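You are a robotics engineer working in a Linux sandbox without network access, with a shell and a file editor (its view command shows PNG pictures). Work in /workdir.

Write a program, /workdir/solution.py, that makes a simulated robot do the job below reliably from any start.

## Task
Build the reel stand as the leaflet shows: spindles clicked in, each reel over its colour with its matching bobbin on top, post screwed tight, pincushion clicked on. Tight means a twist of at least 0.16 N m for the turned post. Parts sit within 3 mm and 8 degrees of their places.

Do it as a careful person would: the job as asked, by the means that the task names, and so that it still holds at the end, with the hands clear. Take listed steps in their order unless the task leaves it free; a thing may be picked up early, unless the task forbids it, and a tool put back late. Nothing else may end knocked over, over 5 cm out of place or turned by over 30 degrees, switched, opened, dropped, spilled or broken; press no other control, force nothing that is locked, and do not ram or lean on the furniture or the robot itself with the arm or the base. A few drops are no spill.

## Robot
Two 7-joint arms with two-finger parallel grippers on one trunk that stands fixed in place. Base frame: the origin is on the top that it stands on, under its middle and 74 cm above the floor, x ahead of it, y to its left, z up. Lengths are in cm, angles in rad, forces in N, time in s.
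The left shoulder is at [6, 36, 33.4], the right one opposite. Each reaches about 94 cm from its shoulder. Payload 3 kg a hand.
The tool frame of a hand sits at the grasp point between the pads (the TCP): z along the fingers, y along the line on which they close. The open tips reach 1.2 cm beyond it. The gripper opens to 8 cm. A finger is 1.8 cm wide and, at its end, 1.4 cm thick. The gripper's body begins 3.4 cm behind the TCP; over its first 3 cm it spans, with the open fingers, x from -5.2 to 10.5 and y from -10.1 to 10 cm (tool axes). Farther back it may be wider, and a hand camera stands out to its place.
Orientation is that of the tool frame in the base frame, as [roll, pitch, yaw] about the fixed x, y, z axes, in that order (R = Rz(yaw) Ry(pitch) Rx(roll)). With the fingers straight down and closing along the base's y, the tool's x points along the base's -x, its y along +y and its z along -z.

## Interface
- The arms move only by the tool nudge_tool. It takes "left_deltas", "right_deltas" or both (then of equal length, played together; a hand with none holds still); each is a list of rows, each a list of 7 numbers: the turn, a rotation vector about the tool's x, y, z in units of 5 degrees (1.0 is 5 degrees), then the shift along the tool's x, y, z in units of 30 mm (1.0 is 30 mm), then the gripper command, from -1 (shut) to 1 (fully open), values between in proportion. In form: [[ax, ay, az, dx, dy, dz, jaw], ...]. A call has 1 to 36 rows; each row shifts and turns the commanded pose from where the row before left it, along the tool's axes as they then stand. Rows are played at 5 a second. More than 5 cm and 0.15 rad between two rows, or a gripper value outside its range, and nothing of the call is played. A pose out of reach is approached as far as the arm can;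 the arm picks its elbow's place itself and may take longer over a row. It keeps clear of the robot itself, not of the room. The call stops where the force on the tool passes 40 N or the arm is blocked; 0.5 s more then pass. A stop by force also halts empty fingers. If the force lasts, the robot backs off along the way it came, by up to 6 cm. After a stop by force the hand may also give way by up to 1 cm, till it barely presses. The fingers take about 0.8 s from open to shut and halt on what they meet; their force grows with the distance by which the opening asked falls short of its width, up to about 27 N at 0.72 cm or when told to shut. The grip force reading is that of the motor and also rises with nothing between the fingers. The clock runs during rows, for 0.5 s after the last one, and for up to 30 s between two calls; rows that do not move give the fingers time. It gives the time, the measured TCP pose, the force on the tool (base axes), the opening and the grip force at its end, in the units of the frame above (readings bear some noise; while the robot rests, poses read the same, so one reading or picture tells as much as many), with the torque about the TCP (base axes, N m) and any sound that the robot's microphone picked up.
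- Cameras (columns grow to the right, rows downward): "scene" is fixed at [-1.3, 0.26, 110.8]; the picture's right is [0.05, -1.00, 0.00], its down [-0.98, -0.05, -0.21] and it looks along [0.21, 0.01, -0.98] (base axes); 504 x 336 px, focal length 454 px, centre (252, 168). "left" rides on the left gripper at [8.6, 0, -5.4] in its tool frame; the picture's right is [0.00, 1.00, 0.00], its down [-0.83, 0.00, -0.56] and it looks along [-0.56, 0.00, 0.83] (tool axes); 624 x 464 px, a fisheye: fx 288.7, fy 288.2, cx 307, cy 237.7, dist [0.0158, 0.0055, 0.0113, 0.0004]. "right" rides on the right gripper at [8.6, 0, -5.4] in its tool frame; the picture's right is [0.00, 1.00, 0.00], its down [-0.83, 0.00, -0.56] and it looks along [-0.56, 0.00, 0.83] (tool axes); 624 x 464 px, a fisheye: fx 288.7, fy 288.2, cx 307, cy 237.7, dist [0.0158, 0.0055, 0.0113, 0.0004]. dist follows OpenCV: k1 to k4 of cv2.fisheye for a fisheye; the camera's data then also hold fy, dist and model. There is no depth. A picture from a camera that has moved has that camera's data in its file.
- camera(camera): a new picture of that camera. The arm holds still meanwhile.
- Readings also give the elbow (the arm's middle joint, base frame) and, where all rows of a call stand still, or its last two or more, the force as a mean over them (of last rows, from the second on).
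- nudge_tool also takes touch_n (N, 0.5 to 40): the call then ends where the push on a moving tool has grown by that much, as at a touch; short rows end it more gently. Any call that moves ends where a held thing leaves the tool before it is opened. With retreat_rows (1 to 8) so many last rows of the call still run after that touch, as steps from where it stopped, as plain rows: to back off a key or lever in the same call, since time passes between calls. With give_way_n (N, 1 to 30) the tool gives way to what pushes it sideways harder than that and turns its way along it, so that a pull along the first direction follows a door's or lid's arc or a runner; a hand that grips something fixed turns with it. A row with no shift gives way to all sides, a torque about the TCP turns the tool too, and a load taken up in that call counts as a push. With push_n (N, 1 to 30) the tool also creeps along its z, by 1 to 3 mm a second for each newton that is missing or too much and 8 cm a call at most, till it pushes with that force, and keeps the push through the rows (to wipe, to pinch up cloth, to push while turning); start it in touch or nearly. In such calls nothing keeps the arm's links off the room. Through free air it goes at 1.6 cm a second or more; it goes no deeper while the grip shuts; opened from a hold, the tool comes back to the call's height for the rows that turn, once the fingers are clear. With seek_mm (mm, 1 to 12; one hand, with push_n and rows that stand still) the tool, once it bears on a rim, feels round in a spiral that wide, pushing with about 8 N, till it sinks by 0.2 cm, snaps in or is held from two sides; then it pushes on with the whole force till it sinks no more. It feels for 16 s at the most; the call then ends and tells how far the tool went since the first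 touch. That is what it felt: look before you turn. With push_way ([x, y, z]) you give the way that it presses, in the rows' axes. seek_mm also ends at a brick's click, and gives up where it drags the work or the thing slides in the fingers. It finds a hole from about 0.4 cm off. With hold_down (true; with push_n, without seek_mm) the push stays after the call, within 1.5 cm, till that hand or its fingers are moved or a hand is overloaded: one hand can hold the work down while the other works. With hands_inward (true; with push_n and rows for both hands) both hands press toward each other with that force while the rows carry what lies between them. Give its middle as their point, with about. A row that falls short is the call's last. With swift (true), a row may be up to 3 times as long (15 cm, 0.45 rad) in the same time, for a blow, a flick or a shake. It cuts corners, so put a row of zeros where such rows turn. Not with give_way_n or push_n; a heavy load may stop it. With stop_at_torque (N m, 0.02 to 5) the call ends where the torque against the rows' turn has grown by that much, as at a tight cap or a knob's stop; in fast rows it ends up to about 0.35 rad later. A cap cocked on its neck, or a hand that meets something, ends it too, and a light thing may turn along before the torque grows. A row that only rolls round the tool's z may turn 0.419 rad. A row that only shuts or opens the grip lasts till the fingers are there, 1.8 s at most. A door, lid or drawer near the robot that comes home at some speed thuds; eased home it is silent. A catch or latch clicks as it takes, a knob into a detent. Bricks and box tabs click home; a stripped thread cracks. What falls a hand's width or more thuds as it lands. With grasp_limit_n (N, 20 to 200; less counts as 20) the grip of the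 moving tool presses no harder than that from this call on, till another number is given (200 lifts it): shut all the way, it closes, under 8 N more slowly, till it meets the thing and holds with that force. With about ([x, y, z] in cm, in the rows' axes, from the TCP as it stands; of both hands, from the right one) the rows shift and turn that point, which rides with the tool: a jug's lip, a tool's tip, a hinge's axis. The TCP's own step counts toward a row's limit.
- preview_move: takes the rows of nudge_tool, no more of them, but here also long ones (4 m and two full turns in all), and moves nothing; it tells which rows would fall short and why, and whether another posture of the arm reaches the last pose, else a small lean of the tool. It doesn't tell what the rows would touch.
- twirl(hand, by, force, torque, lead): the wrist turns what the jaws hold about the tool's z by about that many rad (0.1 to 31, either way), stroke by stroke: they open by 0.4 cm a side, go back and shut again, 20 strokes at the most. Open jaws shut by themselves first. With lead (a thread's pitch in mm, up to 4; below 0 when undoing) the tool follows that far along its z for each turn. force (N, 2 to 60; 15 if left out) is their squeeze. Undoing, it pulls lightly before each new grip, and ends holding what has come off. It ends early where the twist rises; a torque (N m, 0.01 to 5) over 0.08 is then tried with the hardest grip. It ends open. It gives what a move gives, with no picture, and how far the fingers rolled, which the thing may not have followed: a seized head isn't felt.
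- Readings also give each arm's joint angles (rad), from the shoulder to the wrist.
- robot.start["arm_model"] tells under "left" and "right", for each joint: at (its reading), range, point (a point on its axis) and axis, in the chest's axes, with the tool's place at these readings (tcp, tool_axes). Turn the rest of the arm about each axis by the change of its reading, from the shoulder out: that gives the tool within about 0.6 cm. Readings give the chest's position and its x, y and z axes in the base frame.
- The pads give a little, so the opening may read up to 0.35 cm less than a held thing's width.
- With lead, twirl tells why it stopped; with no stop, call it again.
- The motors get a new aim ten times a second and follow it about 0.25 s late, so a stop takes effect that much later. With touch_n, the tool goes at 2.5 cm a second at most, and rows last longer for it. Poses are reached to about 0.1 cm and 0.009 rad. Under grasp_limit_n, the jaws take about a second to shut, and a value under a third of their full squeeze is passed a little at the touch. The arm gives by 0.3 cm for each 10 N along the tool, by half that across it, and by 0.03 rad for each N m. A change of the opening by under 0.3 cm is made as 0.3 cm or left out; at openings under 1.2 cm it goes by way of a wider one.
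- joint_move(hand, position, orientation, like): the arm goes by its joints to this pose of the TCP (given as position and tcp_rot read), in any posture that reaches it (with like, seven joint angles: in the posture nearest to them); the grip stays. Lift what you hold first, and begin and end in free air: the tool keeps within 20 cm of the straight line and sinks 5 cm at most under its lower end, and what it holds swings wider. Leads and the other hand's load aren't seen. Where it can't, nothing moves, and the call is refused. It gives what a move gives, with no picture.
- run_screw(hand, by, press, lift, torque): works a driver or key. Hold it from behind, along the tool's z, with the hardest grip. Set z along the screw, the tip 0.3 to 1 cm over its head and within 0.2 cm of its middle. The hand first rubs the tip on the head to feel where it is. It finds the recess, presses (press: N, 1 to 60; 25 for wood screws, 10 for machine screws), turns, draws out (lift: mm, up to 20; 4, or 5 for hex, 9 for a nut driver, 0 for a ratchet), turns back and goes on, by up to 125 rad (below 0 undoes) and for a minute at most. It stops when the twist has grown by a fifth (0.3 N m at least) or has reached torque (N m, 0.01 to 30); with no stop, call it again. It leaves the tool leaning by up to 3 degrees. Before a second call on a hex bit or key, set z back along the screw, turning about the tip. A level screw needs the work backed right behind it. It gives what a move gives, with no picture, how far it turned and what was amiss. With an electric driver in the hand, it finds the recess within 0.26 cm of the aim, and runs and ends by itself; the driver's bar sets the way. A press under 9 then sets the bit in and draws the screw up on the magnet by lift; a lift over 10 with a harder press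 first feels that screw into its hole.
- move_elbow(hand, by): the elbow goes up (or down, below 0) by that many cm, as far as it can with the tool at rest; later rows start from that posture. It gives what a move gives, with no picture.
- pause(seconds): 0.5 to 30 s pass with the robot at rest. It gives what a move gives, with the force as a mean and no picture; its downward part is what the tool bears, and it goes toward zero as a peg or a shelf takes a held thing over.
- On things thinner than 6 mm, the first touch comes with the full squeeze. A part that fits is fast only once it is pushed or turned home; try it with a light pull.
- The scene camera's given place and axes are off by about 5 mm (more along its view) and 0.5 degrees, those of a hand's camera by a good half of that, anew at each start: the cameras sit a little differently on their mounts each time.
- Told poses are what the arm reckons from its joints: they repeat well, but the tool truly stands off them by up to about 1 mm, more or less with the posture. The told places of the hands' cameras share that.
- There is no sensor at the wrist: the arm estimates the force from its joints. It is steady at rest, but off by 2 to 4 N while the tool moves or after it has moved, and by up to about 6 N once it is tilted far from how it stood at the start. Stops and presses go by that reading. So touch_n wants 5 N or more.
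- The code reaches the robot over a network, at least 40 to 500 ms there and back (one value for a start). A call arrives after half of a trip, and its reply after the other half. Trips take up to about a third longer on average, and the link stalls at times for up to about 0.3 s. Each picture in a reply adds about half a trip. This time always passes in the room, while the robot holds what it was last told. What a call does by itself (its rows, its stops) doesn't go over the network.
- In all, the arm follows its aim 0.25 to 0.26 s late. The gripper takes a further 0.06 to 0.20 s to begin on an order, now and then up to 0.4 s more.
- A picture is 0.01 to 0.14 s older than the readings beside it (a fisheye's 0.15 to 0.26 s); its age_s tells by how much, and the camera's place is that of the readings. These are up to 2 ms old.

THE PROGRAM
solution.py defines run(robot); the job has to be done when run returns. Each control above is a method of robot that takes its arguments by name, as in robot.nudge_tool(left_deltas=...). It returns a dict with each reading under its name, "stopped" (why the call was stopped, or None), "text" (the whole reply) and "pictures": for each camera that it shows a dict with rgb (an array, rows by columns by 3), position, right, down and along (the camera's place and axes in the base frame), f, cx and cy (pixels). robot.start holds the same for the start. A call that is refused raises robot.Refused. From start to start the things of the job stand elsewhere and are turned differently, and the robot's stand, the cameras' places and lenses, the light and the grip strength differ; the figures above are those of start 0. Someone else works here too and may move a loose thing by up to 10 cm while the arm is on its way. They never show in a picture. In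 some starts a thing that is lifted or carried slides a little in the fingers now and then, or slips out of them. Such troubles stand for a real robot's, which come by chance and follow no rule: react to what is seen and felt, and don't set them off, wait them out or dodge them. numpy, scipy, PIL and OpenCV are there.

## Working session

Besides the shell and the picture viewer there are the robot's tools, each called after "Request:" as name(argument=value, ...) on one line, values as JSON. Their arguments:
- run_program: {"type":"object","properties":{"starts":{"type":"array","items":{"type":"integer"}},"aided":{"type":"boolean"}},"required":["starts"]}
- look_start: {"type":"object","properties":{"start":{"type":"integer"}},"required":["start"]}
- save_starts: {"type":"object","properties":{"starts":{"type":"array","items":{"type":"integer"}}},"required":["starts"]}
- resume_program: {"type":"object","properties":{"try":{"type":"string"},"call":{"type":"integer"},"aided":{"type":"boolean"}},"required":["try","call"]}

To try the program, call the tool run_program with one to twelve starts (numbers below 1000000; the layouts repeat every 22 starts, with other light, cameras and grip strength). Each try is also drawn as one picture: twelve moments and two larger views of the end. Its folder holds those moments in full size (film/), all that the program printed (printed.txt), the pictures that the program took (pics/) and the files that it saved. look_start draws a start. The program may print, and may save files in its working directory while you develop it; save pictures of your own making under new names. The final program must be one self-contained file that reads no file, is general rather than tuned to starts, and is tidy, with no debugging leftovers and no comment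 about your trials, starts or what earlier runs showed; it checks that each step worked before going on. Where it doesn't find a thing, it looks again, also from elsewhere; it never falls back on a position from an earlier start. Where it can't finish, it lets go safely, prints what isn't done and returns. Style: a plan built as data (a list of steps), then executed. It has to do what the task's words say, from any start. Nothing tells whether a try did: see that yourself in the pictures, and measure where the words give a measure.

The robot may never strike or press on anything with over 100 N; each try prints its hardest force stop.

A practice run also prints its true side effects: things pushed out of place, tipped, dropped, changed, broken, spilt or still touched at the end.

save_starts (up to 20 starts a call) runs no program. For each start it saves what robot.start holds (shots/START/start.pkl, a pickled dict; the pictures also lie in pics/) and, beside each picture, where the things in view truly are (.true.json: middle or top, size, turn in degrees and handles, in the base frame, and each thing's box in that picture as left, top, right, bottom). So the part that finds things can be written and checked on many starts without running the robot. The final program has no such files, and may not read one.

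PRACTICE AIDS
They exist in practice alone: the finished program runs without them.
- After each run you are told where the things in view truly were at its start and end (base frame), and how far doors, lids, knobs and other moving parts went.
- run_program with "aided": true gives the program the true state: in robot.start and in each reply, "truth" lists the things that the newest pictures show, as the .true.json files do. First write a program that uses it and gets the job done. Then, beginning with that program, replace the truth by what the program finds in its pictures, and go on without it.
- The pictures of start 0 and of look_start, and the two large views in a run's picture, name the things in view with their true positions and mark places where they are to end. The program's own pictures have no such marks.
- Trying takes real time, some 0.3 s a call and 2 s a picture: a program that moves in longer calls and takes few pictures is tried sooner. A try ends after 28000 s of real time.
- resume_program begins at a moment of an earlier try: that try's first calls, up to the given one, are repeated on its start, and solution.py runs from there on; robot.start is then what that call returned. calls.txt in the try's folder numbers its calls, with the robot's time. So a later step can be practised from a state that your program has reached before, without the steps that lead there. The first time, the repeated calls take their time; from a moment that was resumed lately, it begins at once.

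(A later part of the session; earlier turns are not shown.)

```bash
cd /workdir; cat dev/src/50_arm.py dev/src/60_bench.py
```

```text
# ---------------------------------------------------------------- arms

def hand_pose(at, yaw=0.0, tilt=0.0):
    """Fingers down and the camera facing along yaw; a tilt above zero swings the fingers forward."""
    return Pose(np.array(at, float), turn(yaw * UP) @ turn([0, -tilt, 0]) @ np.diag([-1.0, 1.0, -1.0]))


def yaw_of(pose):
    return np.arctan2(-pose.axes[0, 1], pose.axes[1, 1])


def slant_of(hold):
    """The tilt of the hand at which a part with this pose in the tool's frame stands upright."""
    return np.arctan2(-hold.axis[0], -hold.axis[2])


def wrapped(angle):
    return (angle + np.pi) % (2 * np.pi) - np.pi


def spin_between(first, second):
    """The rotation vector, in the first pose's axes, that turns it into the second."""
    return Rotation.from_matrix(first.axes.T @ second.axes).as_rotvec()


def apart(points, place):
    """How near the points come to the place, seen from above."""
    return np.linalg.norm((points - place)[..., :2], axis=-1).min()


def at_height(pose, height):
    return Pose(np.array([*pose.at[:2], height]), pose.axes)


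def steps_along(start, waypoints, step, swing=0.14):
    """Poses along straight lines through the waypoints."""
    poses = []
    for end in waypoints:
        spin, shift = spin_between(start, end), end.at - start.at
        count = int(np.ceil(max(np.linalg.norm(shift) / step, np.linalg.norm(spin) / swing, 1e-6)))
        poses += [Pose(start.at + shift * k / count, start.axes @ turn(spin * k / count)) for k in range(1, count + 1)]
        start = end
    return poses


def clearance(hand, opening, cloud):
    """How near the hand comes to any point of the cloud."""
    points = hand.inner(cloud[np.linalg.norm(cloud - hand.outer([0, 0, -12]), axis=1) < 22])
    gaps = [np.maximum(np.maximum(low - points, points - high), 0) for low, high in HAND_BOXES + finger_boxes(opening)]
    return float(np.sqrt(min((gap ** 2).sum(axis=1).min(initial=100.0) for gap in gaps)))


def headroom(hand, opening):
    """How far the hand's lowest corner is above the table."""
    return hand.outer(corners(HAND_BOXES + finger_boxes(opening)))[:, 2].min()


class Arm:
    """One arm with its gripper and camera. Every move is reckoned from the pose last measured."""

    def __init__(self, robot, side):
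        self.robot, self.side = robot, side
        self.sign = 1 if side == "left" else -1
        self.foot = np.array([*robot.start["arm_model"][side]["point"][0][:2], 0.0])
        self.other_foot = self.foot * [1, -1, 1]
        self.home = hand_pose([40, 52 * self.sign, 42])
        self.mount = np.zeros(6)
        self.load, self.hold, self.snapped = None, None, False
        self.read(robot.start)
        self.asked = self.opening

    def read(self, reply):
        self.reply = reply
        self.pose = Pose(np.array(reply[f"{self.side}_position"], float),
                         Rotation.from_euler("xyz", reply[f"{self.side}_tcp_rot"]).as_matrix())
        self.opening = reply[f"{self.side}_gripper_width"]
        self.force = np.array(reply[f"{self.side}_contact_force"], float)
        self.snapped |= "snap" in str(reply.get("heard"))
        if self.load:
            self.load.pose = self.pose * self.hold

    def neutral(self, place):
        """The hand's yaw at that place with the last joint in the middle of its range."""
        return np.arctan2(*(place - self.foot)[1::-1]) - self.sign * np.pi / 4

    def twist(self, pose):
        """How far the last joint stands from the middle of its range at that pose."""
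        return wrapped(yaw_of(pose) - self.neutral(pose.at))

    def gap(self, hand):
        """The level line to the hand from the axis of the nearer arm's foot."""
        lines = np.vstack([hand.outer(HAND_OUTLINE) - foot for foot in (self.foot, self.other_foot)]) * [1, 1, 0]
        return lines[np.argmin((lines ** 2).sum(axis=1))]

    def kept_off(self, hand, wanted):
        """The pose, shifted as far as it takes to have the hand that far from the feet."""
        gap = self.gap(hand)
        return hand.moved(unit(gap) * max(wanted - np.linalg.norm(gap), 0))

    def strain(self, hand):
        """A guess at how hard a pose is: 0 is easy, and over 1 is too near the robot itself or out of reach."""
        gap, wrist = np.linalg.norm(self.gap(hand)), hand.outer([0, 0, -23])
        shares = (abs(self.twist(hand)) / 2.75, 4.0 / apart(hand.outer(HAND_OUTLINE), 0), KEEP_OFF / gap,
                  27 / apart(wrist, self.foot), 19 / apart(wrist, self.other_foot), apart(wrist, self.foot) / 80)
        return (max(*shares, 0.7) - 0.7) / 0.3 if gap > KEEP_OFF else np.inf

    def hanging(self, pose):
        """How far the hand or its load reaches below the TCP at that pose."""
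        load = (pose * self.hold).outer(self.load.shape.cloud)[:, 2].min() if self.load else np.inf
        return pose.at[2] - min(load, headroom(pose, self.asked))

    def sweep(self, start, end):
        """Waypoints from one pose to another that turn the wrist the way its range allows."""
        swing = self.twist(end) - self.twist(start) + wrapped(self.neutral(end.at) - self.neutral(start.at))
        rest = spin_between(start.moved(0, swing * UP), end)
        return [Pose(start.at + share * (end.at - start.at), turn(share * swing * UP) @ start.axes @ turn(share * rest))
                for share in np.linspace(0, 1, int(abs(swing)) + 2)[1:]]

    def rows(self, poses):
        jaw = float(np.clip(self.asked / 4 - 1, -1, 1))
        return [[*map(float, np.degrees(spin_between(last, pose)) / 5), *map(float, last.inner(pose.at) / 3), jaw]
                for last, pose in zip([self.pose] + poses, poses)]

    def reaches(self, waypoints):
        for coarse in itertools.count(1):
            poses = steps_along(self.pose, waypoints, 4.0 * coarse, 0.14 * coarse)
            if len(poses) <= 36:
                return "fall short" not in self.robot.preview_move(**{f"{self.side}_deltas": self.rows(poses)})["text"]

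    def move(self, *waypoints, step=4.0, swing=0.14, **options):
        """Goes through the waypoints; tells whether it got to the last one with nothing stopping it."""
        poses = steps_along(self.pose, waypoints, step, swing)
        rows = self.rows(poses)
        for first in range(0, len(rows), 36):
            self.read(self.robot.nudge_tool(**{f"{self.side}_deltas": rows[first:first + 36]}, **options))
            trace(self, poses[min(first + 35, len(poses) - 1)], options)
            if self.reply["stopped"]:
                break
        arrived = not self.reply["stopped"] and np.linalg.norm(self.pose.at - waypoints[-1].at) < 1.0
        if self.load:
            self.check_grip()
        return arrived

    def travel(self, *waypoints, **options):
        """A move through free air, which has to arrive."""
        if not self.move(*waypoints, **options):
            raise Trouble(f"the {self.side} arm did not get where it was sent")

    def jaws(self, opening):
        self.asked = opening
        self.move(self.pose)

    def grip(self, part):
        """Shuts the fingers on the part, which centres it and lines it up with the pads."""
        self.jaws(0.0)
        hold = self.pose.inverse() * part.pose
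        station = -hold.at @ hold.axis
        axes = turn(np.cross(hold.axis, unit(hold.axis * [1, 0, 1]))) @ hold.axes
        self.load, self.hold = part, Pose(hold.outer(station * UP) * [1, 0, 1] - station * axes[:, 2], axes)
        part.on, part.known, part.pose = None, True, self.pose * self.hold
        self.check_grip()

    def check_grip(self):
        if self.opening < 0.5 * self.load.shape.width:
            part, self.load = self.load, None
            part.known = False
            raise Trouble(f"the {part.name} is not in the fingers")

    def look(self):
        """A picture taken once the arm has come to rest."""
        self.read(self.robot.pause(seconds=0.5))
        if self.load:
            self.check_grip()
        view = View(self.robot.camera(camera=self.side)["pictures"][self.side], self.pose, self.opening)
        view.correct(self.mount)
        return view


# ---------------------------------------------------------------- the table and what is on it

SKYLINE = 14.5
# How sure a finder has to be: where a part is expected, in a search, and to end a search in all attitudes early.
LIKELY, SURE, CERTAIN = 0.42, 0.52, 0.73
# Rounds of places to look from, as the left hand's x, y, z and yaw; the right hand takes their mirror images.
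LOOKOUTS = [[(26, 27, 26, 0.0), (26, 8, 26, 0.0)],
            [(36, 30, 27, -1.2), (32, -14, 27, -1.6)],
            [(38, 22, 29, -2.6), (24, -4, 22, -2.9)]]


class Bench:
    """Knows where the things are, keeps that up to date, and moves the arms among them."""

    def __init__(self, robot):
        self.arms = [Arm(robot, "left"), Arm(robot, "right")]
        self.base, self.leaflet, self.rack, self.post = Thing(BASE), Thing(LEAFLET), Thing(RACK), Thing(POST)
        self.parts = [Thing(CUSHION, "red"), *(Thing(shape, colour) for shape in (REEL, BOBBIN) for colour in SOCKETS),
                      *(Thing(SPINDLE, pose=standing(*slot), on=self.rack) for slot in RACK_SLOTS), self.post]

    def things(self, *without):
        return [thing for thing in [self.base, self.leaflet, self.rack, *self.parts]
                if (thing.on or thing).known and thing not in without]

    def loose(self):
        """The parts that are neither in a hand nor in the rack or the base."""
        return [part for part in self.parts if not part.on and all(arm.load is not part for arm in self.arms)]

    def cloud(self, *without):
        return np.vstack([thing.cloud for thing in self.things(*without)] + [np.zeros((0, 3))])

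    def obstacles(self, part, pose, *without):
        """What a hand has to keep clear of with the part at that pose: all but the parts that share its axis."""
        mates = [other for other in self.parts if other.on and np.linalg.norm((other.pose.at - pose.at)[:2]) < 0.5]
        return self.cloud(part, *mates, *without)

    def floor(self, point):
        """The height of the table, the base or the rack under a point."""
        cloud = self.cloud(self.leaflet, *self.parts)
        under = (np.linalg.norm((cloud - point)[:, :2], axis=1) < 0.6) & (cloud[:, 2] < point[2])
        return cloud[under, 2].max(initial=0.0)

    def group(self, thing):
        """A thing with the parts that sit in it."""
        return [thing] + [part for part in self.parts if part.on is thing]

    def put(self, thing, pose):
        """Notes where a thing is, together with what sits in it."""
        change = pose * thing.pose.inverse()
        for member in self.group(thing):
            member.pose = change * member.pose
        thing.known = True

    def vacancies(self, shape):
        """The empty places that a wooden part of that shape can stand in, each as a thing and a place on it."""
        places = {SPINDLE: [*((self.base, socket - TENON * UP) for socket in SOCKETS.values()),
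                            *((self.rack, np.array(slot)) for slot in RACK_SLOTS)],
                  POST: [(self.base, np.array(STUD))]}.get(shape, [])
        taken = [part.pose.at for part in self.things() if part.shape is shape]
        return [(carrier, seat) for carrier, seat in places
                if carrier.known and all(np.linalg.norm(carrier.pose.outer(seat) - foot) > 1.5 for foot in taken)]

    def free_spots(self, part, shunned=None):
        """Places on the table, well apart, with room round them for both a hand and the part; the best come first."""
        spots = table_grid(2.0, (14, 46), (-34, 35))
        room = cKDTree(self.cloud(part)[:, :2]).query(spots[:, :2])[0]
        inner = np.min([np.linalg.norm(spots - arm.foot, axis=1) for arm in self.arms], axis=0)
        merit = np.minimum(room, 7.0) - 0.06 * np.linalg.norm(spots - part.pose.at * [1, 1, 0], axis=1)
        good = (room > part.shape.radius + 2.0) & (inner > 21) & (np.linalg.norm(spots, axis=1) > 18)
        if shunned:
            good &= clear_of(spots, [shunned], 12.0)
        chosen = []
        for spot in spots[good][np.argsort(-merit[good])]:
            if all(np.linalg.norm(spot - other) > 4 for other in chosen):
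                chosen.append(spot)
        return chosen

    def room(self, arm, start, waypoints):
        """How near the hand comes to any thing on its way."""
        cloud = self.cloud(arm.load)
        return min(clearance(pose, arm.asked, cloud) for pose in steps_along(start, waypoints, 2.0, 0.3))

    def climbs(self, arm, pose):
        """Ways from a pose up to the height of travel, each as two waypoints.

        The last goes straight up. Near the other arm's foot, one before it draws back once it is above the things there.
        """
        cloud, hanging = self.cloud(arm.load), arm.hanging(pose)
        skyline = cloud[np.linalg.norm((cloud - pose.at)[:, :2], axis=1) < 9, 2].max(initial=4.0)
        top = at_height(pose, max(SKYLINE + hanging, pose.at[2]))
        knee = at_height(pose, np.clip(skyline + 1 + hanging, pose.at[2], top.at[2]))
        back = unit(unit(np.array([pose.at - arm.other_foot, arm.foot - pose.at]) * [1, 1, 0]).sum(axis=0))
        drawn = top.moved(back * min(26 - apart(pose.at, arm.other_foot), 6))
        if apart(pose.at, arm.other_foot) < 25 and top.at[2] > knee.at[2] + 1 and self.room(arm, knee, [drawn]) > 0.3:
            return [[knee, drawn], [knee, top]]
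        return [[knee, top]]

    def rise(self, arm):
        """Takes the hand off the robot's feet and up to the height of travel."""
        start = arm.kept_off(arm.pose, KEEP_OFF + 0.15)
        if start.at[2] < SKYLINE + arm.hanging(start) - 0.7 or apart(start.at, arm.pose.at) > 0.1:
            *others, straight = ([start, *way] for way in self.climbs(arm, start))
            arm.travel(*next(filter(arm.reaches, others), straight))

    def route(self, arm, goal, beyond=()):
        """Waypoints across to above the goal, and those down to it, if all are free and within reach."""
        detours = [], [(30, 0)], [(38, 24 * arm.sign)]
        for extra, via, (knee, top) in itertools.product((0, 7), detours, self.climbs(arm, goal)):
            height = SKYLINE + max(arm.hanging(arm.pose), arm.hanging(goal)) + extra
            start, end = (at_height(pose, max(height, pose.at[2])) for pose in (arm.pose, top))
            stops = [start] + [Pose(np.array([x, y, pose.at[2]]), pose.axes) for x, y in via for pose in (start, end)]
            across = [pose for pair in zip(stops, stops[1:] + [end]) for pose in arm.sweep(*pair)]
            descent = [top, knee, goal]
            if (self.room(arm, end, descent) > 0.2 and self.room(arm, start, across) > 1.0
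                    and arm.reaches([start, *across, *descent, *beyond])):
                return [start, *across], descent
        return [], []

    def park(self, arm):
        if np.linalg.norm(arm.pose.at - arm.home.at) > 3:
            self.rise(arm)
            arm.travel(*(self.route(arm, arm.home)[0] or [at_height(arm.pose, 38), arm.home]))

    def go(self, arm, goal, opening=None, beyond=()):
        """Takes the hand to the goal, or above it if it is low, with the other arm out of the way.

        Gives the waypoints that lead down to the goal, or none if there is no way.
        """
        for other in self.arms:
            if other is not arm:
                self.park(other)
        self.rise(arm)
        arm.asked = opening or arm.asked
        way, descent = self.route(arm, goal, beyond)
        return descent if way and arm.move(*way) else []

    def approach(self, arm, hover, hand, aim, opening=None, beyond=()):
        """Brings the hand down to `hover` on its way to `hand`, having looked from above; tells if it could."""
        descent = self.go(arm, hover, opening, [hand, *beyond])
        if not descent:
            return False
        self.check(aim, arm.look())
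        if self.room(arm, arm.pose, descent) < 0.05:
            raise Trouble("something has come into the hand's way")
        return arm.move(*descent, touch_n=12)

    def survey(self, lookouts, arms):
        return [arm.look() for arm in arms for x, y, z, yaw in lookouts
                if self.go(arm, hand_pose([x, y * arm.sign, z], yaw * arm.sign, -0.25))]

    def look_round(self, place):
        """Views of a place from all round, by the arm that gets there more easily or else by both."""
        views = []
        for arm in sorted(self.arms, key=lambda arm: abs(np.linalg.norm((place - arm.foot)[:2]) - 48)):
            if len(views) < 3 and not arm.load:
                views += [arm.look() for twist in (-2.3, -0.8, 0.8, 2.3)
                          if self.go(arm, hand_pose([*place[:2], 20], arm.neutral(place) + twist, -0.2), 8.0)]
        return views

    def find(self, thing, views, within=None):
        """Looks in these views for a thing that stands on the table, and notes its pose; tells if it was found."""
        others = self.things(*self.group(thing))
        slots = [thing.pose.inner(part.pose.at) for part in self.group(thing)[1:]]
        if thing is self.base:
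            pose, sureness = find_base(views)
        elif thing is self.leaflet:
            pose, sureness = find_leaflet(views, others)
        elif thing is self.rack and slots:
            pose, sureness = find_rack(views, slots, others)
        elif thing.shape in (RACK, SPINDLE):
            return False
        else:
            pose, sureness = find_standing(views, thing, others, within)
        note('find', thing.name, len(views), within, pose.at.round(2), (pose.at - thing.pose.at).round(2), round(sureness, 2))
        if sureness > SURE:
            self.put(thing, pose)
        return sureness > SURE

    def search(self, thing, views, arms=None):
        """Looks for a thing in these views, and adds new ones from more and more sides till it is found."""
        if views and self.find(thing, views):
            return
        for lookouts in LOOKOUTS[bool(views):]:
            new = self.survey(lookouts, arms or self.arms)
            views += new
            if new and (self.find(thing, views) or self.find(thing, new)):
                return
        raise Trouble(f"the {thing.name} is nowhere to be seen")

    def recover(self, part):
        """Looks for a lost part, however it lies: round the place where it was last, then all over the table."""
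        last = np.clip(part.pose.at, (14, -36, 0), (46, 36, 0))
        holes = [carrier.pose.outer(seat + TENON * UP) for carrier, seat in self.vacancies(part.shape)]
        others, found = self.things(part), [(None, SURE)]
        for place in [last, *sorted(table_grid(22, (19, 42), (-22, 23)), key=lambda place: apart(place, last))]:
            views = self.look_round(place)
            dump(self, part, views)
            if len(views) > 1:
                found.append(find_fallen(views, part, others, place, holes))
                if part is self.post:
                    found.append(find_standing(views, replace(part, pose=Pose(place)), others, 16))
            pose, sureness = max(found, key=lambda pair: pair[1])
            note('RECOVER', part.name, place, len(views), found[-1][1], pose and (replace(part, pose=pose).middle, pose.axis), sureness)
            if sureness > CERTAIN:
                break
        if pose is None:
            raise Trouble(f"the {part.name} is nowhere to be seen")
        self.put(part, pose)

    def catch_up(self):
        """Finds whatever has been lost sight of."""
        for thing in (self.base, self.rack):
            if not thing.known and (thing is self.base or self.group(thing)[1:]):
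                self.search(thing, [])
        for part in self.loose():
            if not part.known:
                self.recover(part)

    def set_up(self):
        """Looks over the table with both hands, calibrates their cameras and finds every thing."""
        for arm in self.arms:
            arm.travel(at_height(arm.pose, max(arm.pose.at[2], 38)), arm.home)
        views = []
        for arm in self.arms:
            own = []
            for thing in (self.base, self.leaflet):
                self.search(thing, own, [arm])
            middle = self.base.pose.outer(SOCKETS["yellow"] * np.array([1, 0, 0]))
            near = [arm.look() for yaw, z in ((0.9, 17), (0, 16), (-0.9, 17), (-1.8, 17), (-2.7, 20))
                    if self.go(arm, hand_pose(middle + z * UP, yaw * arm.sign))]
            arm.mount = calibrate(own + near)
            views += own
        for thing in [self.base, self.leaflet, *(part for part in self.parts if part.colour), self.rack, self.post]:
            self.search(thing, views)

    def confirm(self, thing, view):
        """Corrects a thing's pose from a close view; tells whether it is about where it was."""
        group = self.group(thing)
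        if thing in self.parts:
            pose, sureness = find_again(view, thing, self.things(thing))
        else:
            copies = [replace(member) for member in group]
            sureness = fit([view], copies, self.things(*group), LEVEL if thing is self.base else FLAT)
            pose = copies[0].pose
        note('confirm', thing.name, (pose.at - thing.pose.at).round(2), round(sureness, 2))
        there = sureness > (LIKELY if thing in self.parts else SURE)
        if there:
            self.put(thing, pose)
        return there

    def check(self, aim, view):
        """Makes sure that the thing aimed at has stayed where it was, and follows up the parts near the hand."""
        if aim:
            before = aim.pose
            if not self.confirm(aim, view):
                aim.known = aim.pose.axis[2] > 0.99 and self.find(aim, [view], 12.0)
                raise Trouble(f"the {aim.name} is not where it was")
            if np.linalg.norm(aim.pose.at - before.at) > 1.0:
                raise Trouble(f"the {aim.name} has shifted")
        for part in self.loose():
            others = self.things(part)
            if (part is not aim and np.linalg.norm((part.pose.at - view.tool.at)[:2]) < 20
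                    and open_to_view(view, part.cloud, others).all()
                    and rate([view], part, part.pose.at[None], part.pose.axes, others)[0] < 0.3
                    and find_again(view, part, others)[1] < 0.3):
                self.find(part, [view], 11.0)
```

```bash
cd /workdir; cat dev/src/70_job.py
```

```text
# ---------------------------------------------------------------- the job

@dataclass(frozen=True, eq=False)
class Step:
    """What is done with which part, where its foot ends on the base, and how far above that it meets its mate."""
    label: str
    action: str
    shape: Lathe = None
    colour: str = ""
    seat: np.ndarray = None
    entry: float = 0.0


UPPER_ROW, LOWER_ROW = ("green", "yellow", "red"), ("pink", "purple", "blue")
REEL_SEAT, SPINDLE_TIP, THREAD = COLLAR_TOP - TENON, SPINDLE.height - TENON, 0.35
THREAD_TURN = 4 * 2 * np.pi
PLAN = [
    Step("table looked over", "look_over"),
    *(Step(f"spindle clicked into the {colour} socket", "click", SPINDLE, "", SOCKETS[colour] - TENON * UP, TENON)
      for colour in LOWER_ROW + UPPER_ROW),
    *(Step(f"{colour} {shape.name} on its spindle", "rest", shape, colour, SOCKETS[colour] + rise * UP, SPINDLE_TIP - rise)
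      for row in (UPPER_ROW, LOWER_ROW) for shape, rise in ((REEL, REEL_SEAT), (BOBBIN, REEL_SEAT + REEL.height))
      for colour in row),
    Step("post set on the stud", "rest", POST, "", STUD + THREAD * UP, 1.05),
    Step("post screwed tight", "screw", POST, "", np.array(STUD)),
    Step("pincushion clicked onto the post", "click", CUSHION, "red", STUD + SHOULDER * UP, 1.0),
    Step("all parts seen at their places", "inspect"),
    Step("hands clear", "withdraw"),
]
TRIES = 8

# Ways to take a part, plainest first: the hand's tilt, and how far the part is ahead of and beside the TCP.
# The tilted ones reach parts that stand close to an arm's foot, and serve to right those that lie.
TAKES = [(0, 0, 0), (0, 0.5, 0), (0, -0.5, 0), (0.3, 0, 0), (0.45, 0.3, 0), (0.55, 0.6, 0), (-0.4, 0, 0), (-0.7, 0, 0),
         (-0.9, -0.5, 0), (-1.1, -0.3, 0), (-0.9, -0.5, 2.6), (-0.9, -0.5, -2.6), (0.55, 0.8, 2.6), (0.55, 0.8, -2.6)]
# The least room round the hand and the most strain on the arm: as wanted, and as put up with.
LIMITS = [(0.3, 1.05), (0.1, 1.25)]
SPINS = np.arange(0, 2 * np.pi, np.pi / 24)
# Where a part is tried, along the tool's x and y, when it keeps landing on the rim of its mate.
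PROBES = [(0, 0), (0, 0), (0.15, 0), (-0.15, 0), (0, 0.13), (0, -0.13), (0.3, 0), (-0.3, 0)]


def spun(pose, hold):
    """The hand's poses that have the part at that pose, turned every way about the vertical."""
    return [pose.moved(0, spin * UP) * hold.inverse() for spin in SPINS]


def alike(first, second):
    return np.linalg.norm(first.at - second.at) < 1.0 and np.linalg.norm(spin_between(first, second)) < 0.25


class Builder:
    """Carries out the steps of the plan."""

    def __init__(self, robot):
        self.bench = Bench(robot)
        self.failures = (Trouble, robot.Refused)
        self.done, self.tried = set(), []

    def options(self, arm, hands, opening, cloud, limits):
        """A few of the hand's poses that keep within the limits and differ from each other; the best come first."""
        rated = []
        for hand in hands:
            strain = arm.strain(hand)
            repeated = limits is LIMITS[0] and any(alike(hand, other) for other in self.tried)
            if strain < limits[1] and headroom(hand, opening) > -0.2 and not repeated:
                room = min(clearance(hand.moved(lift * UP), opening, cloud) for lift in (0, 2))
                if room > limits[0]:
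                    rated.append((min(room, 1.2) - 0.6 * strain - 0.05 * abs(arm.twist(hand)), hand))
        chosen = []
        for _, hand in sorted(rated, key=lambda option: -option[0]):
            if not any(alike(hand, other) for other in chosen):
                chosen.append(hand)
        return chosen[:5]

    def takes(self, part, limits, without=()):
        """Yields ways to grip the part, each as an arm, its pose, its opening and the part's pose.

        Those come first with which the hand has to tilt least to have the part upright.
        """
        bench, shape, groups = self.bench, part.shape, {}
        ends = [part.pose, part.pose * Pose(shape.height * UP, turn([np.pi, 0, 0]))]
        floor = bench.floor(part.pose.outer(shape.waist * UP))
        for (rank, take), yaw, pose in itertools.product(enumerate(TAKES), SPINS, ends[:1 + shape.reversible]):
            tilt, ahead, beside = take
            hand, opening = hand_pose(np.zeros(3), yaw, tilt), min(shape.width + 1.7 + 2 * abs(beside), 8.0)
            slant = abs(slant_of(hand.inverse() * pose))
            if abs(hand.axes[:, 1] @ pose.axis) < 0.15 and slant < (1.7 if shape.reversible else 2.4):
                station = np.interp(slant, (0.1, 0.5), (shape.grip, shape.waist))
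                hand = hand.moved(pose.outer(station * UP) - turn(yaw * UP) @ [ahead, beside, 0])
                hand = hand.moved(max(floor + 0.13 - headroom(hand, opening), 0) * UP)
                x, _, z = hand.inner(np.linspace(*(end.at for end in ends), 24)).T
                if np.any((np.abs(x) < 0.8) & (z < 1.1)):
                    groups.setdefault((round(slant / 0.15) + 5 * (beside != 0), rank, opening, pose), []).append(hand)
        cloud = bench.obstacles(part, part.pose, *without)
        for (*_, opening, pose), hands in sorted(groups.items(), key=lambda group: group[0][:2]):
            for arm in sorted(bench.arms, key=lambda arm: arm.sign * pose.at[1]):
                for hand in self.options(arm, hands, opening, cloud[cloud[:, 2] > floor + 0.1], limits):
                    yield arm, hand, opening, pose

    def grasp(self, parts):
        """Grips the first of these parts that a hand can get at; gives the arm, or None."""
        bench = self.bench
        for limits, part in itertools.product(LIMITS, parts):
            for arm, hand, opening, part.pose in self.takes(part, limits):
                take, aim = part.pose.inverse() * hand, part.on or part
                if bench.approach(arm, at_height(hand, part.top + 2.6), hand, aim, opening, [hand.moved(6 * UP)]):
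                    note('take', part.name, arm.side, 'tilt', round(slant_of(hand.inverse()), 2), 'slant', round(slant_of(take.inverse()), 2), take.at, 'yaw', round(yaw_of(hand), 2), 'room', round(clearance(hand, arm.asked, bench.cloud(part)), 2), 'strain', round(arm.strain(hand), 2), 'gap', np.linalg.norm(arm.gap(hand)).round(2), 'w', opening)
                    bench.check(aim, arm.look())
                    hand = arm.kept_off(at_height(part.pose * take, hand.at[2]), KEEP_OFF)
                    self.tried.append(hand)
                    arm.travel(at_height(hand, arm.pose.at[2] - 0.6), step=1.0)
                    arm.move(hand, step=0.6, touch_n=8)
                    if np.linalg.norm(arm.pose.at - hand.at) > 0.4:
                        raise Trouble(f"the hand met something on its way to the {part.name}")
                    arm.grip(part)
                    self.tried.pop()
                    return arm
        return None

    def make_room(self, part):
        """Puts aside one of the loose parts that keep the hands from this one."""
        others = [other for other in self.bench.loose() if other is not part]
        crowds = [[other for other in others if clearance(hand, opening, other.cloud) <= LIMITS[0][0]]
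                  for _, hand, opening, _ in itertools.islice(self.takes(part, LIMITS[0], others), 40)]
        note('ROOM', part.name, [[o.name for o in c] for c in crowds[:12]])
        arm = self.grasp(min(filter(None, crowds), key=len, default=[]))
        if not arm:
            raise Trouble(f"no hand can get at the {part.name}")
        self.set_down(arm, part)

    def carry(self, arm, hands, above, aim=None, limits=LIMITS):
        """Brings the hand with its load to that height above one of these poses; tells whether there was a way."""
        opening, cloud = arm.load.shape.width + 1.1, self.bench.obstacles(arm.load, hands[0] * arm.hold)
        return any(self.bench.approach(arm, hand.moved(above * UP), hand, aim)
                   for limit in limits for hand in self.options(arm, hands, opening, cloud, limit))

    def check_hold(self, arm, least):
        """Finds how the held part sits: its sideways place, and its whole pose if it has slid by `least` or more."""
        view, part, frame = arm.look(), arm.load, arm.pose

        def refine(thing):
            return fit([view], [thing], [], (0.3, 0.2, 0.3, 0.01, 0.05, 1e-4), frame=frame)

        seen = replace(part)
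        quality = refine(seen)
        note('held', arm.hold.at, (frame.inverse() * seen.pose).at - arm.hold.at, (frame.inverse() * seen.pose).axis, round(quality, 2))
        shifts = np.array([(x, 0, z) for x in np.arange(-1.2, 1.3, 0.1) for z in np.arange(-1.0, 2.1, 0.1)])
        for pitches, handicap in (([0], 0.0), (np.arange(-0.5, 0.51, 0.04), 0.15)):
            if quality < 0.75:
                swung = [frame * Pose(np.zeros(3), turn([0, pitch, 0])) * arm.hold for pitch in pitches]
                guesses = [(pose.axes, pose.at + shifts @ frame.axes.T) for pose in swung]
                slid = replace(part, pose=best_fit([view], part, guesses, [], refine, 8)[0])
                seen, quality = max((seen, quality), (slid, refine(slid) - handicap), key=lambda pair: pair[1])
                note('SLID', handicap, (frame.inverse() * seen.pose).at - arm.hold.at, (frame.inverse() * seen.pose).axis, round(quality, 2))
                dump(self.bench, part, [view], 'held') if not handicap and part.shape is not CUSHION else 0
        if quality > SURE:
            hold = frame.inverse() * seen.pose
            if np.linalg.norm(seen.cloud - part.cloud, axis=1).max() < least:
                hold = arm.hold.moved((hold.at - arm.hold.at) * [0, 1, 0])
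            arm.hold, part.pose = hold, frame * hold
        return view

    def insert(self, arm, carrier, seat, entry, short):
        """Slips the held part into or over its mate on the base or the rack, till it is `short` above its seat.

        Tells whether the hand had a way there.
        """
        part = arm.load
        if not self.carry(arm, spun(carrier.pose * Pose(seat), arm.hold), entry + 1.5, carrier):
            return False
        for count, probe in enumerate(PROBES):
            self.bench.check(carrier, self.check_hold(arm, 0.25 if part.colour and not count else 0.0))
            foot = carrier.pose.outer(seat) + arm.pose.axes[:, :2] @ probe * [1, 1, 0]
            seated = Pose(foot, turn(np.cross(part.pose.axis, UP)) @ part.pose.axes) * arm.hold.inverse()
            if (arm.move(seated.moved((entry + 0.9) * UP), seated.moved((entry + 0.3) * UP), step=0.5, touch_n=8)
                    and arm.move(seated.moved((entry - 0.5) * UP), step=0.15, touch_n=7)):
                arm.move(seated.moved(short * UP), step=0.4, touch_n=7)
            note('engaged at', (arm.pose.at - seated.at).round(2), probe)
            if (arm.pose.at - seated.at)[2] < short + 0.4:
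                return True
            arm.travel(at_height(arm.pose, seated.at[2] + entry + 1.3), step=0.6)
        self.tried.append(seated)
        raise Trouble(f"the {part.name} did not slip into place")

    @staticmethod
    def let_go(arm):
        part, arm.load = arm.load, None
        arm.jaws(min(arm.opening + 1.2, 8.0))
        arm.travel(at_height(arm.pose, max(part.top, arm.pose.at[2]) + 3.0), step=1.2)

    @staticmethod
    def lower(arm):
        """Lowers the held part till it rests on what is under it."""
        down = arm.pose.moved(-arm.load.cloud[:, 2].min() * UP)
        if arm.move(down.moved(0.6 * UP), step=0.5, touch_n=8):
            arm.move(down, step=0.15, touch_n=6)

    def can_right(self, part, pose):
        """Whether the part, lying at that pose, has room round it and can be taken so as to be stood up."""
        lying = replace(part, pose=pose)
        if not clear_of(lying.cloud, self.bench.things(part), 1.5).all():
            return False
        best = next(self.takes(lying, LIMITS[0]), None)
        return best is not None and abs(slant_of(best[1].inverse() * best[3])) < 1.1

    def set_down(self, arm, shunned=None):
        """Puts the held part on a free spot: upright, or so nearly that it rights itself, or else lying."""
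        part, shape, slant = arm.load, arm.load.shape, slant_of(arm.hold)
        rights_itself = 0.6 * np.arctan2(shape.radius_at(0.1), shape.height / 2)
        for tilt in (np.pi / 2,) if shape is SPINDLE else (0.0, rights_itself, np.pi / 2):
            pose = hand_pose(np.zeros(3), 0, slant - np.copysign(tilt, slant)) * arm.hold
            centre = pose.outer(0.5 * shape.height * UP) * [1, 1, 0] + pose.outer(shape.cloud)[:, 2].min() * UP
            for spot in self.bench.free_spots(part, shunned):
                hands = [Pose(spot, turn(spin * UP)) * pose.moved(-centre) * arm.hold.inverse() for spin in SPINS]
                if tilt > rights_itself:
                    hands = [hand for hand in hands[::2] if self.can_right(part, hand * arm.hold)]
                if hands and self.carry(arm, hands, 1.8, limits=LIMITS[:1]):
                    note('set down', part.name, spot, 'tilt', tilt, 'slant', slant)
                    self.check_hold(arm, 0.25)
                    arm.travel(arm.pose.moved(0, np.cross(part.pose.axis, UP) * (tilt == 0)), step=0.5)
                    self.lower(arm)
                    self.let_go(arm)
                    part.pose = part.pose if tilt > rights_itself else Pose(part.pose.at * [1, 1, 0])
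                    return
        raise Trouble(f"there is no free spot for the {part.name}")

    def relay(self, arm, step):
        """Puts down a part that is held aslant, so that it can be taken again from above."""
        bench, part = self.bench, arm.load
        if part.shape is SPINDLE:
            slots = [vacancy for vacancy in bench.vacancies(SPINDLE) if vacancy[0] is bench.rack]
            for carrier, seat in [(bench.base, step.seat), *slots]:
                if self.insert(arm, carrier, seat, TENON, 0.3):
                    self.let_go(arm)
                    part.pose, part.on = carrier.pose * Pose(seat), carrier
                    return
        self.set_down(arm)

    def engaged(self, part, step, short):
        """Whether the part is in or on the step's mate, and less than `short` above its seat."""
        off = self.bench.base.pose.inner(part.pose.at) - step.seat
        return np.linalg.norm(off[:2]) < 0.4 and off[2] < short and part.pose.axis[2] > 0.99

    def spare(self, step):
        """The parts that the step can use: first those that have fallen on the base, then those that lie."""
        self.bench.catch_up()
        parts = [part for part in self.bench.parts
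                 if part.shape is step.shape and part.colour == step.colour and not part.placed]
        return sorted(parts, key=lambda part: (clear_of(part.cloud, [self.bench.base], 0).all(), part.pose.axis[2] > 0.99))

    def bring(self, step, short):
        """Gives an arm that holds the step's part from above, engaged with its mate till `short` above its seat."""
        for _ in range(6):
            spare = self.spare(step)
            arm = next((arm for arm in self.bench.arms if arm.load), None) or self.grasp(spare)
            if not arm:
                self.make_room(spare[0])
            elif arm.load not in spare:
                self.set_down(arm)
            else:
                from_above, axis = abs(slant_of(arm.hold)) < 0.2, arm.load.pose.axis
                if from_above and self.engaged(arm.load, step, short + 0.3):
                    return arm
                arm.travel(arm.pose.moved(2.5 * (axis if axis[2] > 0.7 else UP)), step=0.8)
                if from_above and self.insert(arm, self.bench.base, step.seat, step.entry, short):
                    return arm
                self.relay(arm, step)
        raise Trouble(f"the {step.shape.name} can't be brought to its place")

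    def sits(self, part, view):
        """Whether the view shows the part where it has been put."""
        seen = replace(part)
        quality = fit([view], [seen], self.bench.things(part), (0.1, 0.1, 3, 1e-4, 1e-4, 1e-4))
        note('sits', part.name, (seen.pose.at - part.pose.at).round(2), round(quality, 2))
        return quality > LIKELY and np.linalg.norm(seen.pose.at - part.pose.at) < 0.3

    def verify(self, arm, part):
        """Makes sure from a picture, or from one of two more, that the part sits where it has been put."""
        for swing in (0, 0.7, -0.7):
            if not swing or self.bench.go(arm, hand_pose(part.middle, yaw_of(arm.pose) + swing).moved(12 * UP)):
                view = arm.look()
                self.bench.confirm(self.bench.base, view)
                if self.sits(part, view):
                    return
        self.lose([part])

    def lose(self, parts):
        """Notes that these parts have to be looked for and put at their places again."""
        for part in parts:
            self.done.discard(part.placed)
            part.placed, part.on, part.known = None, None, False
        raise Trouble("not at its place: " + ", ".join(part.name for part in parts))

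    def adopt(self, part, step):
        part.pose, part.on, part.placed = self.bench.base.pose * Pose(step.seat), self.bench.base, step

    def leave(self, arm, step):
        """Lets go of the part at its place and checks that it stays there."""
        part = arm.load
        self.let_go(arm)
        self.adopt(part, step)
        self.verify(arm, part)

    def strokes(self, opening):
        """For each arm, the widest turn about the post that keeps clear of the rest; the wider comes first."""
        bench, found = self.bench, []
        cloud, at = bench.cloud(bench.post), bench.base.pose.outer(STUD + 5.5 * UP)
        for arm in bench.arms:
            hands = [hand_pose(at, arm.neutral(at) + twist) for twist in np.arange(2.7, -2.7, -0.05)]
            runs = [list(run) for free, run in itertools.groupby(
                hands, lambda hand: arm.strain(hand) < 1.0 and clearance(hand, opening, cloud) > 0.6) if free]
            if runs:
                run = max(runs, key=len)
                spare = max(len(run) - 37, 0) // 2
                found.append((len(run), arm, run[spare], run[-1 - spare]))
        return [stroke[1:] for stroke in sorted(found, key=lambda stroke: -stroke[0]) if stroke[0] > 16]

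    @staticmethod
    def tighten(arm, first, last):
        """Turns the post stroke by stroke; tells whether it came to stop the hand again and again."""
        opening, turned, stops = arm.asked, 0.0, 0
        while turned < 1.8 * THREAD_TURN:
            arm.jaws(0.0)
            if arm.opening < 0.8 * POST.width:
                break
            limit = (0.3 if turned < 1.3 * THREAD_TURN else 0.22) + 0.04 * (stops > 0)
            arm.move(last, swing=0.055, stop_at_torque=limit)
            swung, stopped = np.linalg.norm(spin_between(first, arm.pose)), "torque" in str(arm.reply["stopped"])
            turned, stops = turned + max(swung, 0.3), stopped * (stops * (swung < 0.45) + 1)
            note('swung', round(swung, 2), round(turned, 1), stopped)
            if stops >= (3 if turned > 0.9 * THREAD_TURN else 6):
                return True
            arm.jaws(opening)
            arm.travel(first)
        return False

    def look_over(self, _):
        self.bench.set_up()

    def rest(self, step):
        """Slips the part over its mate; a bobbin is let go only on a reel that is seen to be there."""
        part = self.spare(step)[0]
        if part in self.bench.loose() and self.engaged(part, step, 0.3):
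            return self.adopt(part, step)
        arm = self.bring(step, 0.18)
        for reel in self.bench.parts:
            if step.shape is BOBBIN and reel.shape is REEL and reel.colour == step.colour:
                view = arm.look()
                dump(self.bench, reel, [view], 'under')
                if not self.sits(reel, view):
                    self.lose([reel])
        self.leave(arm, step)

    def click(self, step):
        """Presses the part home, a little harder each time, till it is heard to snap in."""
        arm = self.bring(step, 0.4)
        for _ in range(24):
            if any(each.snapped for each in self.bench.arms):
                return self.leave(arm, step)
            if arm.force[2] < 36:
                arm.move(arm.pose.moved(-0.12 * UP))
        arm.travel(arm.pose.moved((step.entry + 2.5) * UP), step=0.6)
        raise Trouble(f"the {arm.load.name} did not click")

    def screw(self, step):
        bench, opening = self.bench, POST.width + 1.2
        bench.catch_up()
        for arm, first, last in self.strokes(opening):
            planned, hover = bench.base.pose, at_height(first, bench.post.top + 2.6)
            if bench.approach(arm, hover, first, bench.base, opening, arm.sweep(first, last)):
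                break
        else:
            raise Trouble("no hand has room to turn the post")
        bench.check(bench.base, arm.look())
        first, last = (bench.base.pose * planned.inverse() * hand for hand in (first, last))
        note('stroke', arm.side, yaw_of(first), yaw_of(last))
        arm.travel(at_height(first, arm.pose.at[2] - 0.6), first, step=0.6, touch_n=8)
        tight = self.tighten(arm, first, last)
        arm.jaws(opening)
        arm.travel(at_height(arm.pose, bench.post.top + 3.0), step=1.2)
        if not tight:
            raise Trouble("the post did not get tight")
        bench.post.pose = bench.base.pose * Pose(step.seat)
        self.verify(arm, bench.post)

    def inspect(self, _):
        """Looks at the stand from all round, till each coloured part has been seen at its place."""
        bench = self.bench
        unseen = [part for part in bench.parts if part.colour]
        for along in (-2, -9, 5):
            views = bench.look_round(bench.base.pose.outer([along, 0, 0]))
            for view in views:
                bench.confirm(bench.base, view)
                unseen = [part for part in unseen if not self.sits(part, view)]
            dump(bench, bench.base, views, 'final')
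            if not unseen:
                return
        self.lose(unseen)

    def withdraw(self, _):
        """Puts down what a hand may still hold, and parks both."""
        for arm in sorted(self.bench.arms, key=lambda arm: not arm.load):
            if arm.load:
                with contextlib.suppress(*self.failures):
                    self.set_down(arm)
            if arm.load:
                self.lower(arm)
                self.let_go(arm)
            self.bench.park(arm)

    def work(self, steps):
        """Does the steps in their order, going back to any that comes undone; gives those that are left."""
        failures = Counter()
        while (left := [step for step in steps if step not in self.done]) and failures[left[0]] < TRIES:
            step = left[0]
            try:
                getattr(self, step.action)(step)
            except self.failures as failure:
                print(f"{step.label}: {failure}")
                note('TROUBLE', step.label, failure)
                failures[step] += 1
                continue
            note('DONE', step.label)
            self.done.add(step)
            self.tried = []
            for arm in self.bench.arms:
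                arm.snapped = False
        return left


def run(robot):
    builder = Builder(robot)
    undone = builder.work(PLAN[:-1]) + builder.work(PLAN[-1:])
    print("Not done: " + "; ".join(step.label for step in undone) if undone else "The reel stand is built.")
```

```bash
cd /workdir; ls runs | tail -20; ls runs/033_start45 | head -20; ls runs/033_start45/pics 2>/dev/null | wc -l; cat dev/off.py; cat tmp/ed.py; grep -v '^   \[' runs/033_start45/log.txt | sed -n '120,175p'
```

```text
029_start51
030_start50
031_start46
031_start48
031_start52
031_start55
032_start44
033_start28
033_start45
033_start47
033_start49
033_start50
033_start51
033_start56
033_start57
033_start58
033_start59
033_start60
033_start61
034_start28
calls.txt
dump0.pkl
film.png
log.txt
printed.txt
solution.py
0
"""offline helpers: load saved pictures as Views"""
import glob,json,os,sys,time,pickle
import numpy as np, cv2
sys.path.insert(0,'/workdir/dev')
np.set_printoptions(precision=3,suppress=True,linewidth=200)
for _f in sorted(glob.glob("/workdir/dev/src/*.py")): exec(compile(open(_f).read(),_f,'exec'))
from cam import hcat,vcat,ticks
CAM=Pose(np.array([8.6,0,-5.4]),np.array([[0,1,0],[-0.8268,0,-0.5625],[-0.5625,0,0.8268]]).T)
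def load(f,opening=8.0):
    d=json.load(open(f[:-4]+'.json')); d['rgb']=cv2.imread(f)[:,:,::-1].copy()
    told=Pose(np.array(d['position']),np.array([d['right'],d['down'],d['along']]).T)
    v=View(d,told*CAM.inverse(),opening); v.file=f; return v
def views(s,side): return [load(f) for f in sorted(glob.glob(f'/workdir/data/s{s}/*{side}.png'))[1:]]
def truth(s):
    T={}
    for c in ['scene','left','right']:
        for t in json.load(open(f'/workdir/shots/{s%22}/pics/000_{c}.true.json'))['things']: T[(t['name'],tuple(t['centre']))]=t
    return list(T.values())
def true_base(s):
    b=[t for t in truth(s) if t['name']=='stepped base'][0]; return standing(*b['centre'][:2],0,np.radians(b['yaw']))
def draw(v,sets,k=2,crop=None,pad=25):
    im=cv2.resize(np.clip(v.rgb,0,255).astype(np.uint8)[:,:,::-1],None,fx=k,fy=k,interpolation=cv2.INTER_CUBIC); al=[]
    for P,c in sets:
        uv=v.project(P) if np.shape(P)[-1]==3 else P; al.append(uv)
        for p in uv: cv2.circle(im,tuple(np.round((p+.5)*k-.5).astype(int)),0 if k<3 else 1,c,-1 if k>=3 else 2)
    if crop:
        al=np.vstack(al); lo=np.maximum((al.min(0)-pad)*k,0).astype(int); hi=((al.max(0)+pad)*k).astype(int); im=im[lo[1]:hi[1],lo[0]:hi[0]]
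    return im[::-1,::-1].copy()
def plane(v,o,u,w,ur,vr,res):
    a=np.arange(ur[0],ur[1],res); b=np.arange(vr[1],vr[0],-res)
    P=np.asarray(o,float)+a[None,:,None]*np.asarray(u,float)+b[:,None,None]*np.asarray(w,float)
    return np.clip(v.sample(v.project(P)),0,255).astype(np.uint8)[:,:,::-1].copy()
STARTS=[4,9,14,6,19,20,15,1]
import re
def mounts(d):
    return [np.array(m.split(),float) for m in re.findall(r'mount \[(.*?)\]',open(d+'/log.txt').read())]
def pic(d,name,opening=4.0):
    v=load(f'{d}/pics/{name}.png',opening); v.correct(mounts(d)['right' in name]); return v
def outline(v,t):
    p,_=t.shape.outline(t.pose.inner(v.eye.at)); return t.pose.outer(p)
def tile(ims,cols,size=380):
    ims=[cv2.resize(im,None,fx=size/max(im.shape[:2]),fy=size/max(im.shape[:2]),interpolation=cv2.INTER_AREA) for im in ims]
    ims=[cv2.copyMakeBorder(im,0,size-im.shape[0],0,size-im.shape[1],0) for im in ims]
    while len(ims)%cols: ims.append(ims[0]*0)
    return np.vstack([np.hstack(ims[i:i+cols]) for i in range(0,len(ims),cols)])
def undump(f):
    d=pickle.load(open(f,'rb')); S={s.name:s for s in (BASE,RACK,LEAFLET,SPINDLE,REEL,BOBBIN,POST,CUSHION)}
    things=[Thing(S[n],c,Pose(*p),None,k) for n,c,p,o,k in d['things']]
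    for t,(n,c,p,o,k) in zip(things,d['things']): t.on=None if o is None else things[o]
    vs=[]
    for e in d['views']:
        v=View(e['picture'],Pose(*e['tool']),e['opening']); v.eye=Pose(*e['eye']); vs.append(v)
    aim=things[d['aim']]
    return vs,aim,[t for t in things if (t.on or t).known and t is not aim]
def sub(f, old, new):
    p='/workdir/dev/src/'+f; s=open(p).read(); assert s.count(old)==1,(f,old[:60],s.count(old)); open(p,'w').write(s.replace(old,new))
def between(f, start, end, new):
    p='/workdir/dev/src/'+f; s=open(p).read(); assert s.count(start)==1,(f,start,s.count(start)); i=s.index(start); j=s.index(end,i+1) if end else len(s); open(p,'w').write(s[:i]+new+s[j:])
take yellow bobbin left tilt -0.0 slant -0.0 [ 0.  -0.   1.4] yaw -1.96 room 3.7 strain 0.85
confirm yellow bobbin [0.04 0.02 0.  ] 0.85
confirm base [-0.   -0.01  0.03] 0.84
held [-0.002 -0.     1.39 ] [-0.125  0.027  0.065] [-0. -0. -1.] 0.97
confirm base [ 0.01 -0.03 -0.01] 0.84
engaged at [0.03 0.02 0.14] (0, 0)
confirm base [0.   0.01 0.01] 0.78
DONE yellow bobbin on its spindle [0.02 0.05 0.08] 0.91
confirm red bobbin [ 0.07  0.03 -0.  ] 0.89
take red bobbin left tilt 0.3 slant 0.3 [-0.    -0.     1.557] yaw -2.23 room 0.68 strain 0.79
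confirm red bobbin [ 0.01 -0.03 -0.  ] 0.85
TROUBLE red bobbin on its spindle the red bobbin is not in the fingers
DUMP 0 red bobbin [ 44.022 -34.048   5.67 ]
RECOVER red bobbin [ 44.022 -34.048   0.   ] 4 0.9011111080646516 (array([ 44.013, -33.663,   0.464]), array([ 0., -0.,  1.])) 0.9011111080646516
confirm red bobbin [-0.04 -0.09 -0.  ] 0.89
take red bobbin left tilt -0.0 slant -0.0 [-0.     0.     1.466] yaw -1.83 room 2.81 strain 0.97
confirm red bobbin [ 0.02 -0.09  0.  ] 0.89
confirm base [-0.01  0.02 -0.01] 0.89
held [-0.044  0.     1.436] [-0.029  0.011 -0.037] [ 0.016  0.    -1.   ] 0.97
confirm base [0.02 0.   0.04] 0.88
engaged at [ 0.04 -0.03  0.12] (0, 0)
confirm base [ 0.   -0.   -0.02] 0.85
DONE red bobbin on its spindle [-0.03 -0.02 -0.01] 0.74
confirm pink reel [-0.    0.07 -0.  ] 0.86
take pink reel right tilt 0.3 slant 0.3 [0.  0.  3.8] yaw 2.49 room 1.67 strain 0.32
confirm pink reel [ 0.02 -0.03 -0.  ] 0.84
set down pink reel [24. 24.  0.] tilt 0.0 slant 0.2979983296766957
held [ 1.143 -0.     3.666] [-0.049 -0.053 -0.027] [-0.287  0.001 -0.958] 0.86
confirm pink reel [0.02 0.01 0.  ] 0.82
take pink reel right tilt 0.0 slant 0.0 [0.  0.  4.2] yaw 2.09 room 4.49 strain 0.6
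confirm pink reel [-0.   -0.04  0.  ] 0.84
confirm base [-0.01 -0.01  0.01] 0.78
held [0.023 0.    4.21 ] [ 0.021 -0.036 -0.003] [ 0.002  0.003 -1.   ] 0.93
confirm base [0.   0.01 0.01] 0.8
engaged at [-0.04 -0.05  0.08] (0, 0)
confirm base [-0.01 -0.04  0.02] 0.71
DONE pink reel on its spindle [-0.05 -0.02 -0.02] 0.89
confirm purple reel [0.   0.05 0.  ] 0.75
take purple reel right tilt 0.0 slant 0.0 [0.  0.  4.2] yaw 1.05 room 1.17 strain 0.04
confirm purple reel [-0.01 -0.02  0.  ] 0.85
confirm base [ 0.    0.06 -0.01] 0.76
held [-0.007 -0.     4.17 ] [ 0.109 -0.012 -0.014] [ 0.004  0.004 -1.   ] 0.88
confirm base [ 0.02 -0.02 -0.01] 0.74
engaged at [-0.01 -0.05  0.05] (0, 0)
confirm base [ 0.01  0.01 -0.01] 0.66
DONE purple reel on its spindle [ 0.05  0.01 -0.01] 0.91
confirm blue reel [-0.02  0.03 -0.  ] 0.74
take blue reel right tilt 0.0 slant 0.0 [ 0.  -0.   4.2] yaw 0.65 room 1.46 strain 0.3
confirm blue reel [-0.04  0.    0.  ] 0.84
confirm base [-0.03 -0.01 -0.  ] 0.77
held [ 0.085 -0.     4.16 ] [ 0.062 -0.048  0.048] [-0.007  0.004 -1.   ] 0.93
confirm base [ 0.   -0.   -0.03] 0.74
engaged at [0.03 0.   0.1 ] (0, 0)
confirm base [-0.03  0.    0.04] 0.61
DONE blue reel on its spindle [ 0.05  0.02 -0.02] 0.9
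confirm pink bobbin [0.01 0.05 0.  ] 0.86
```

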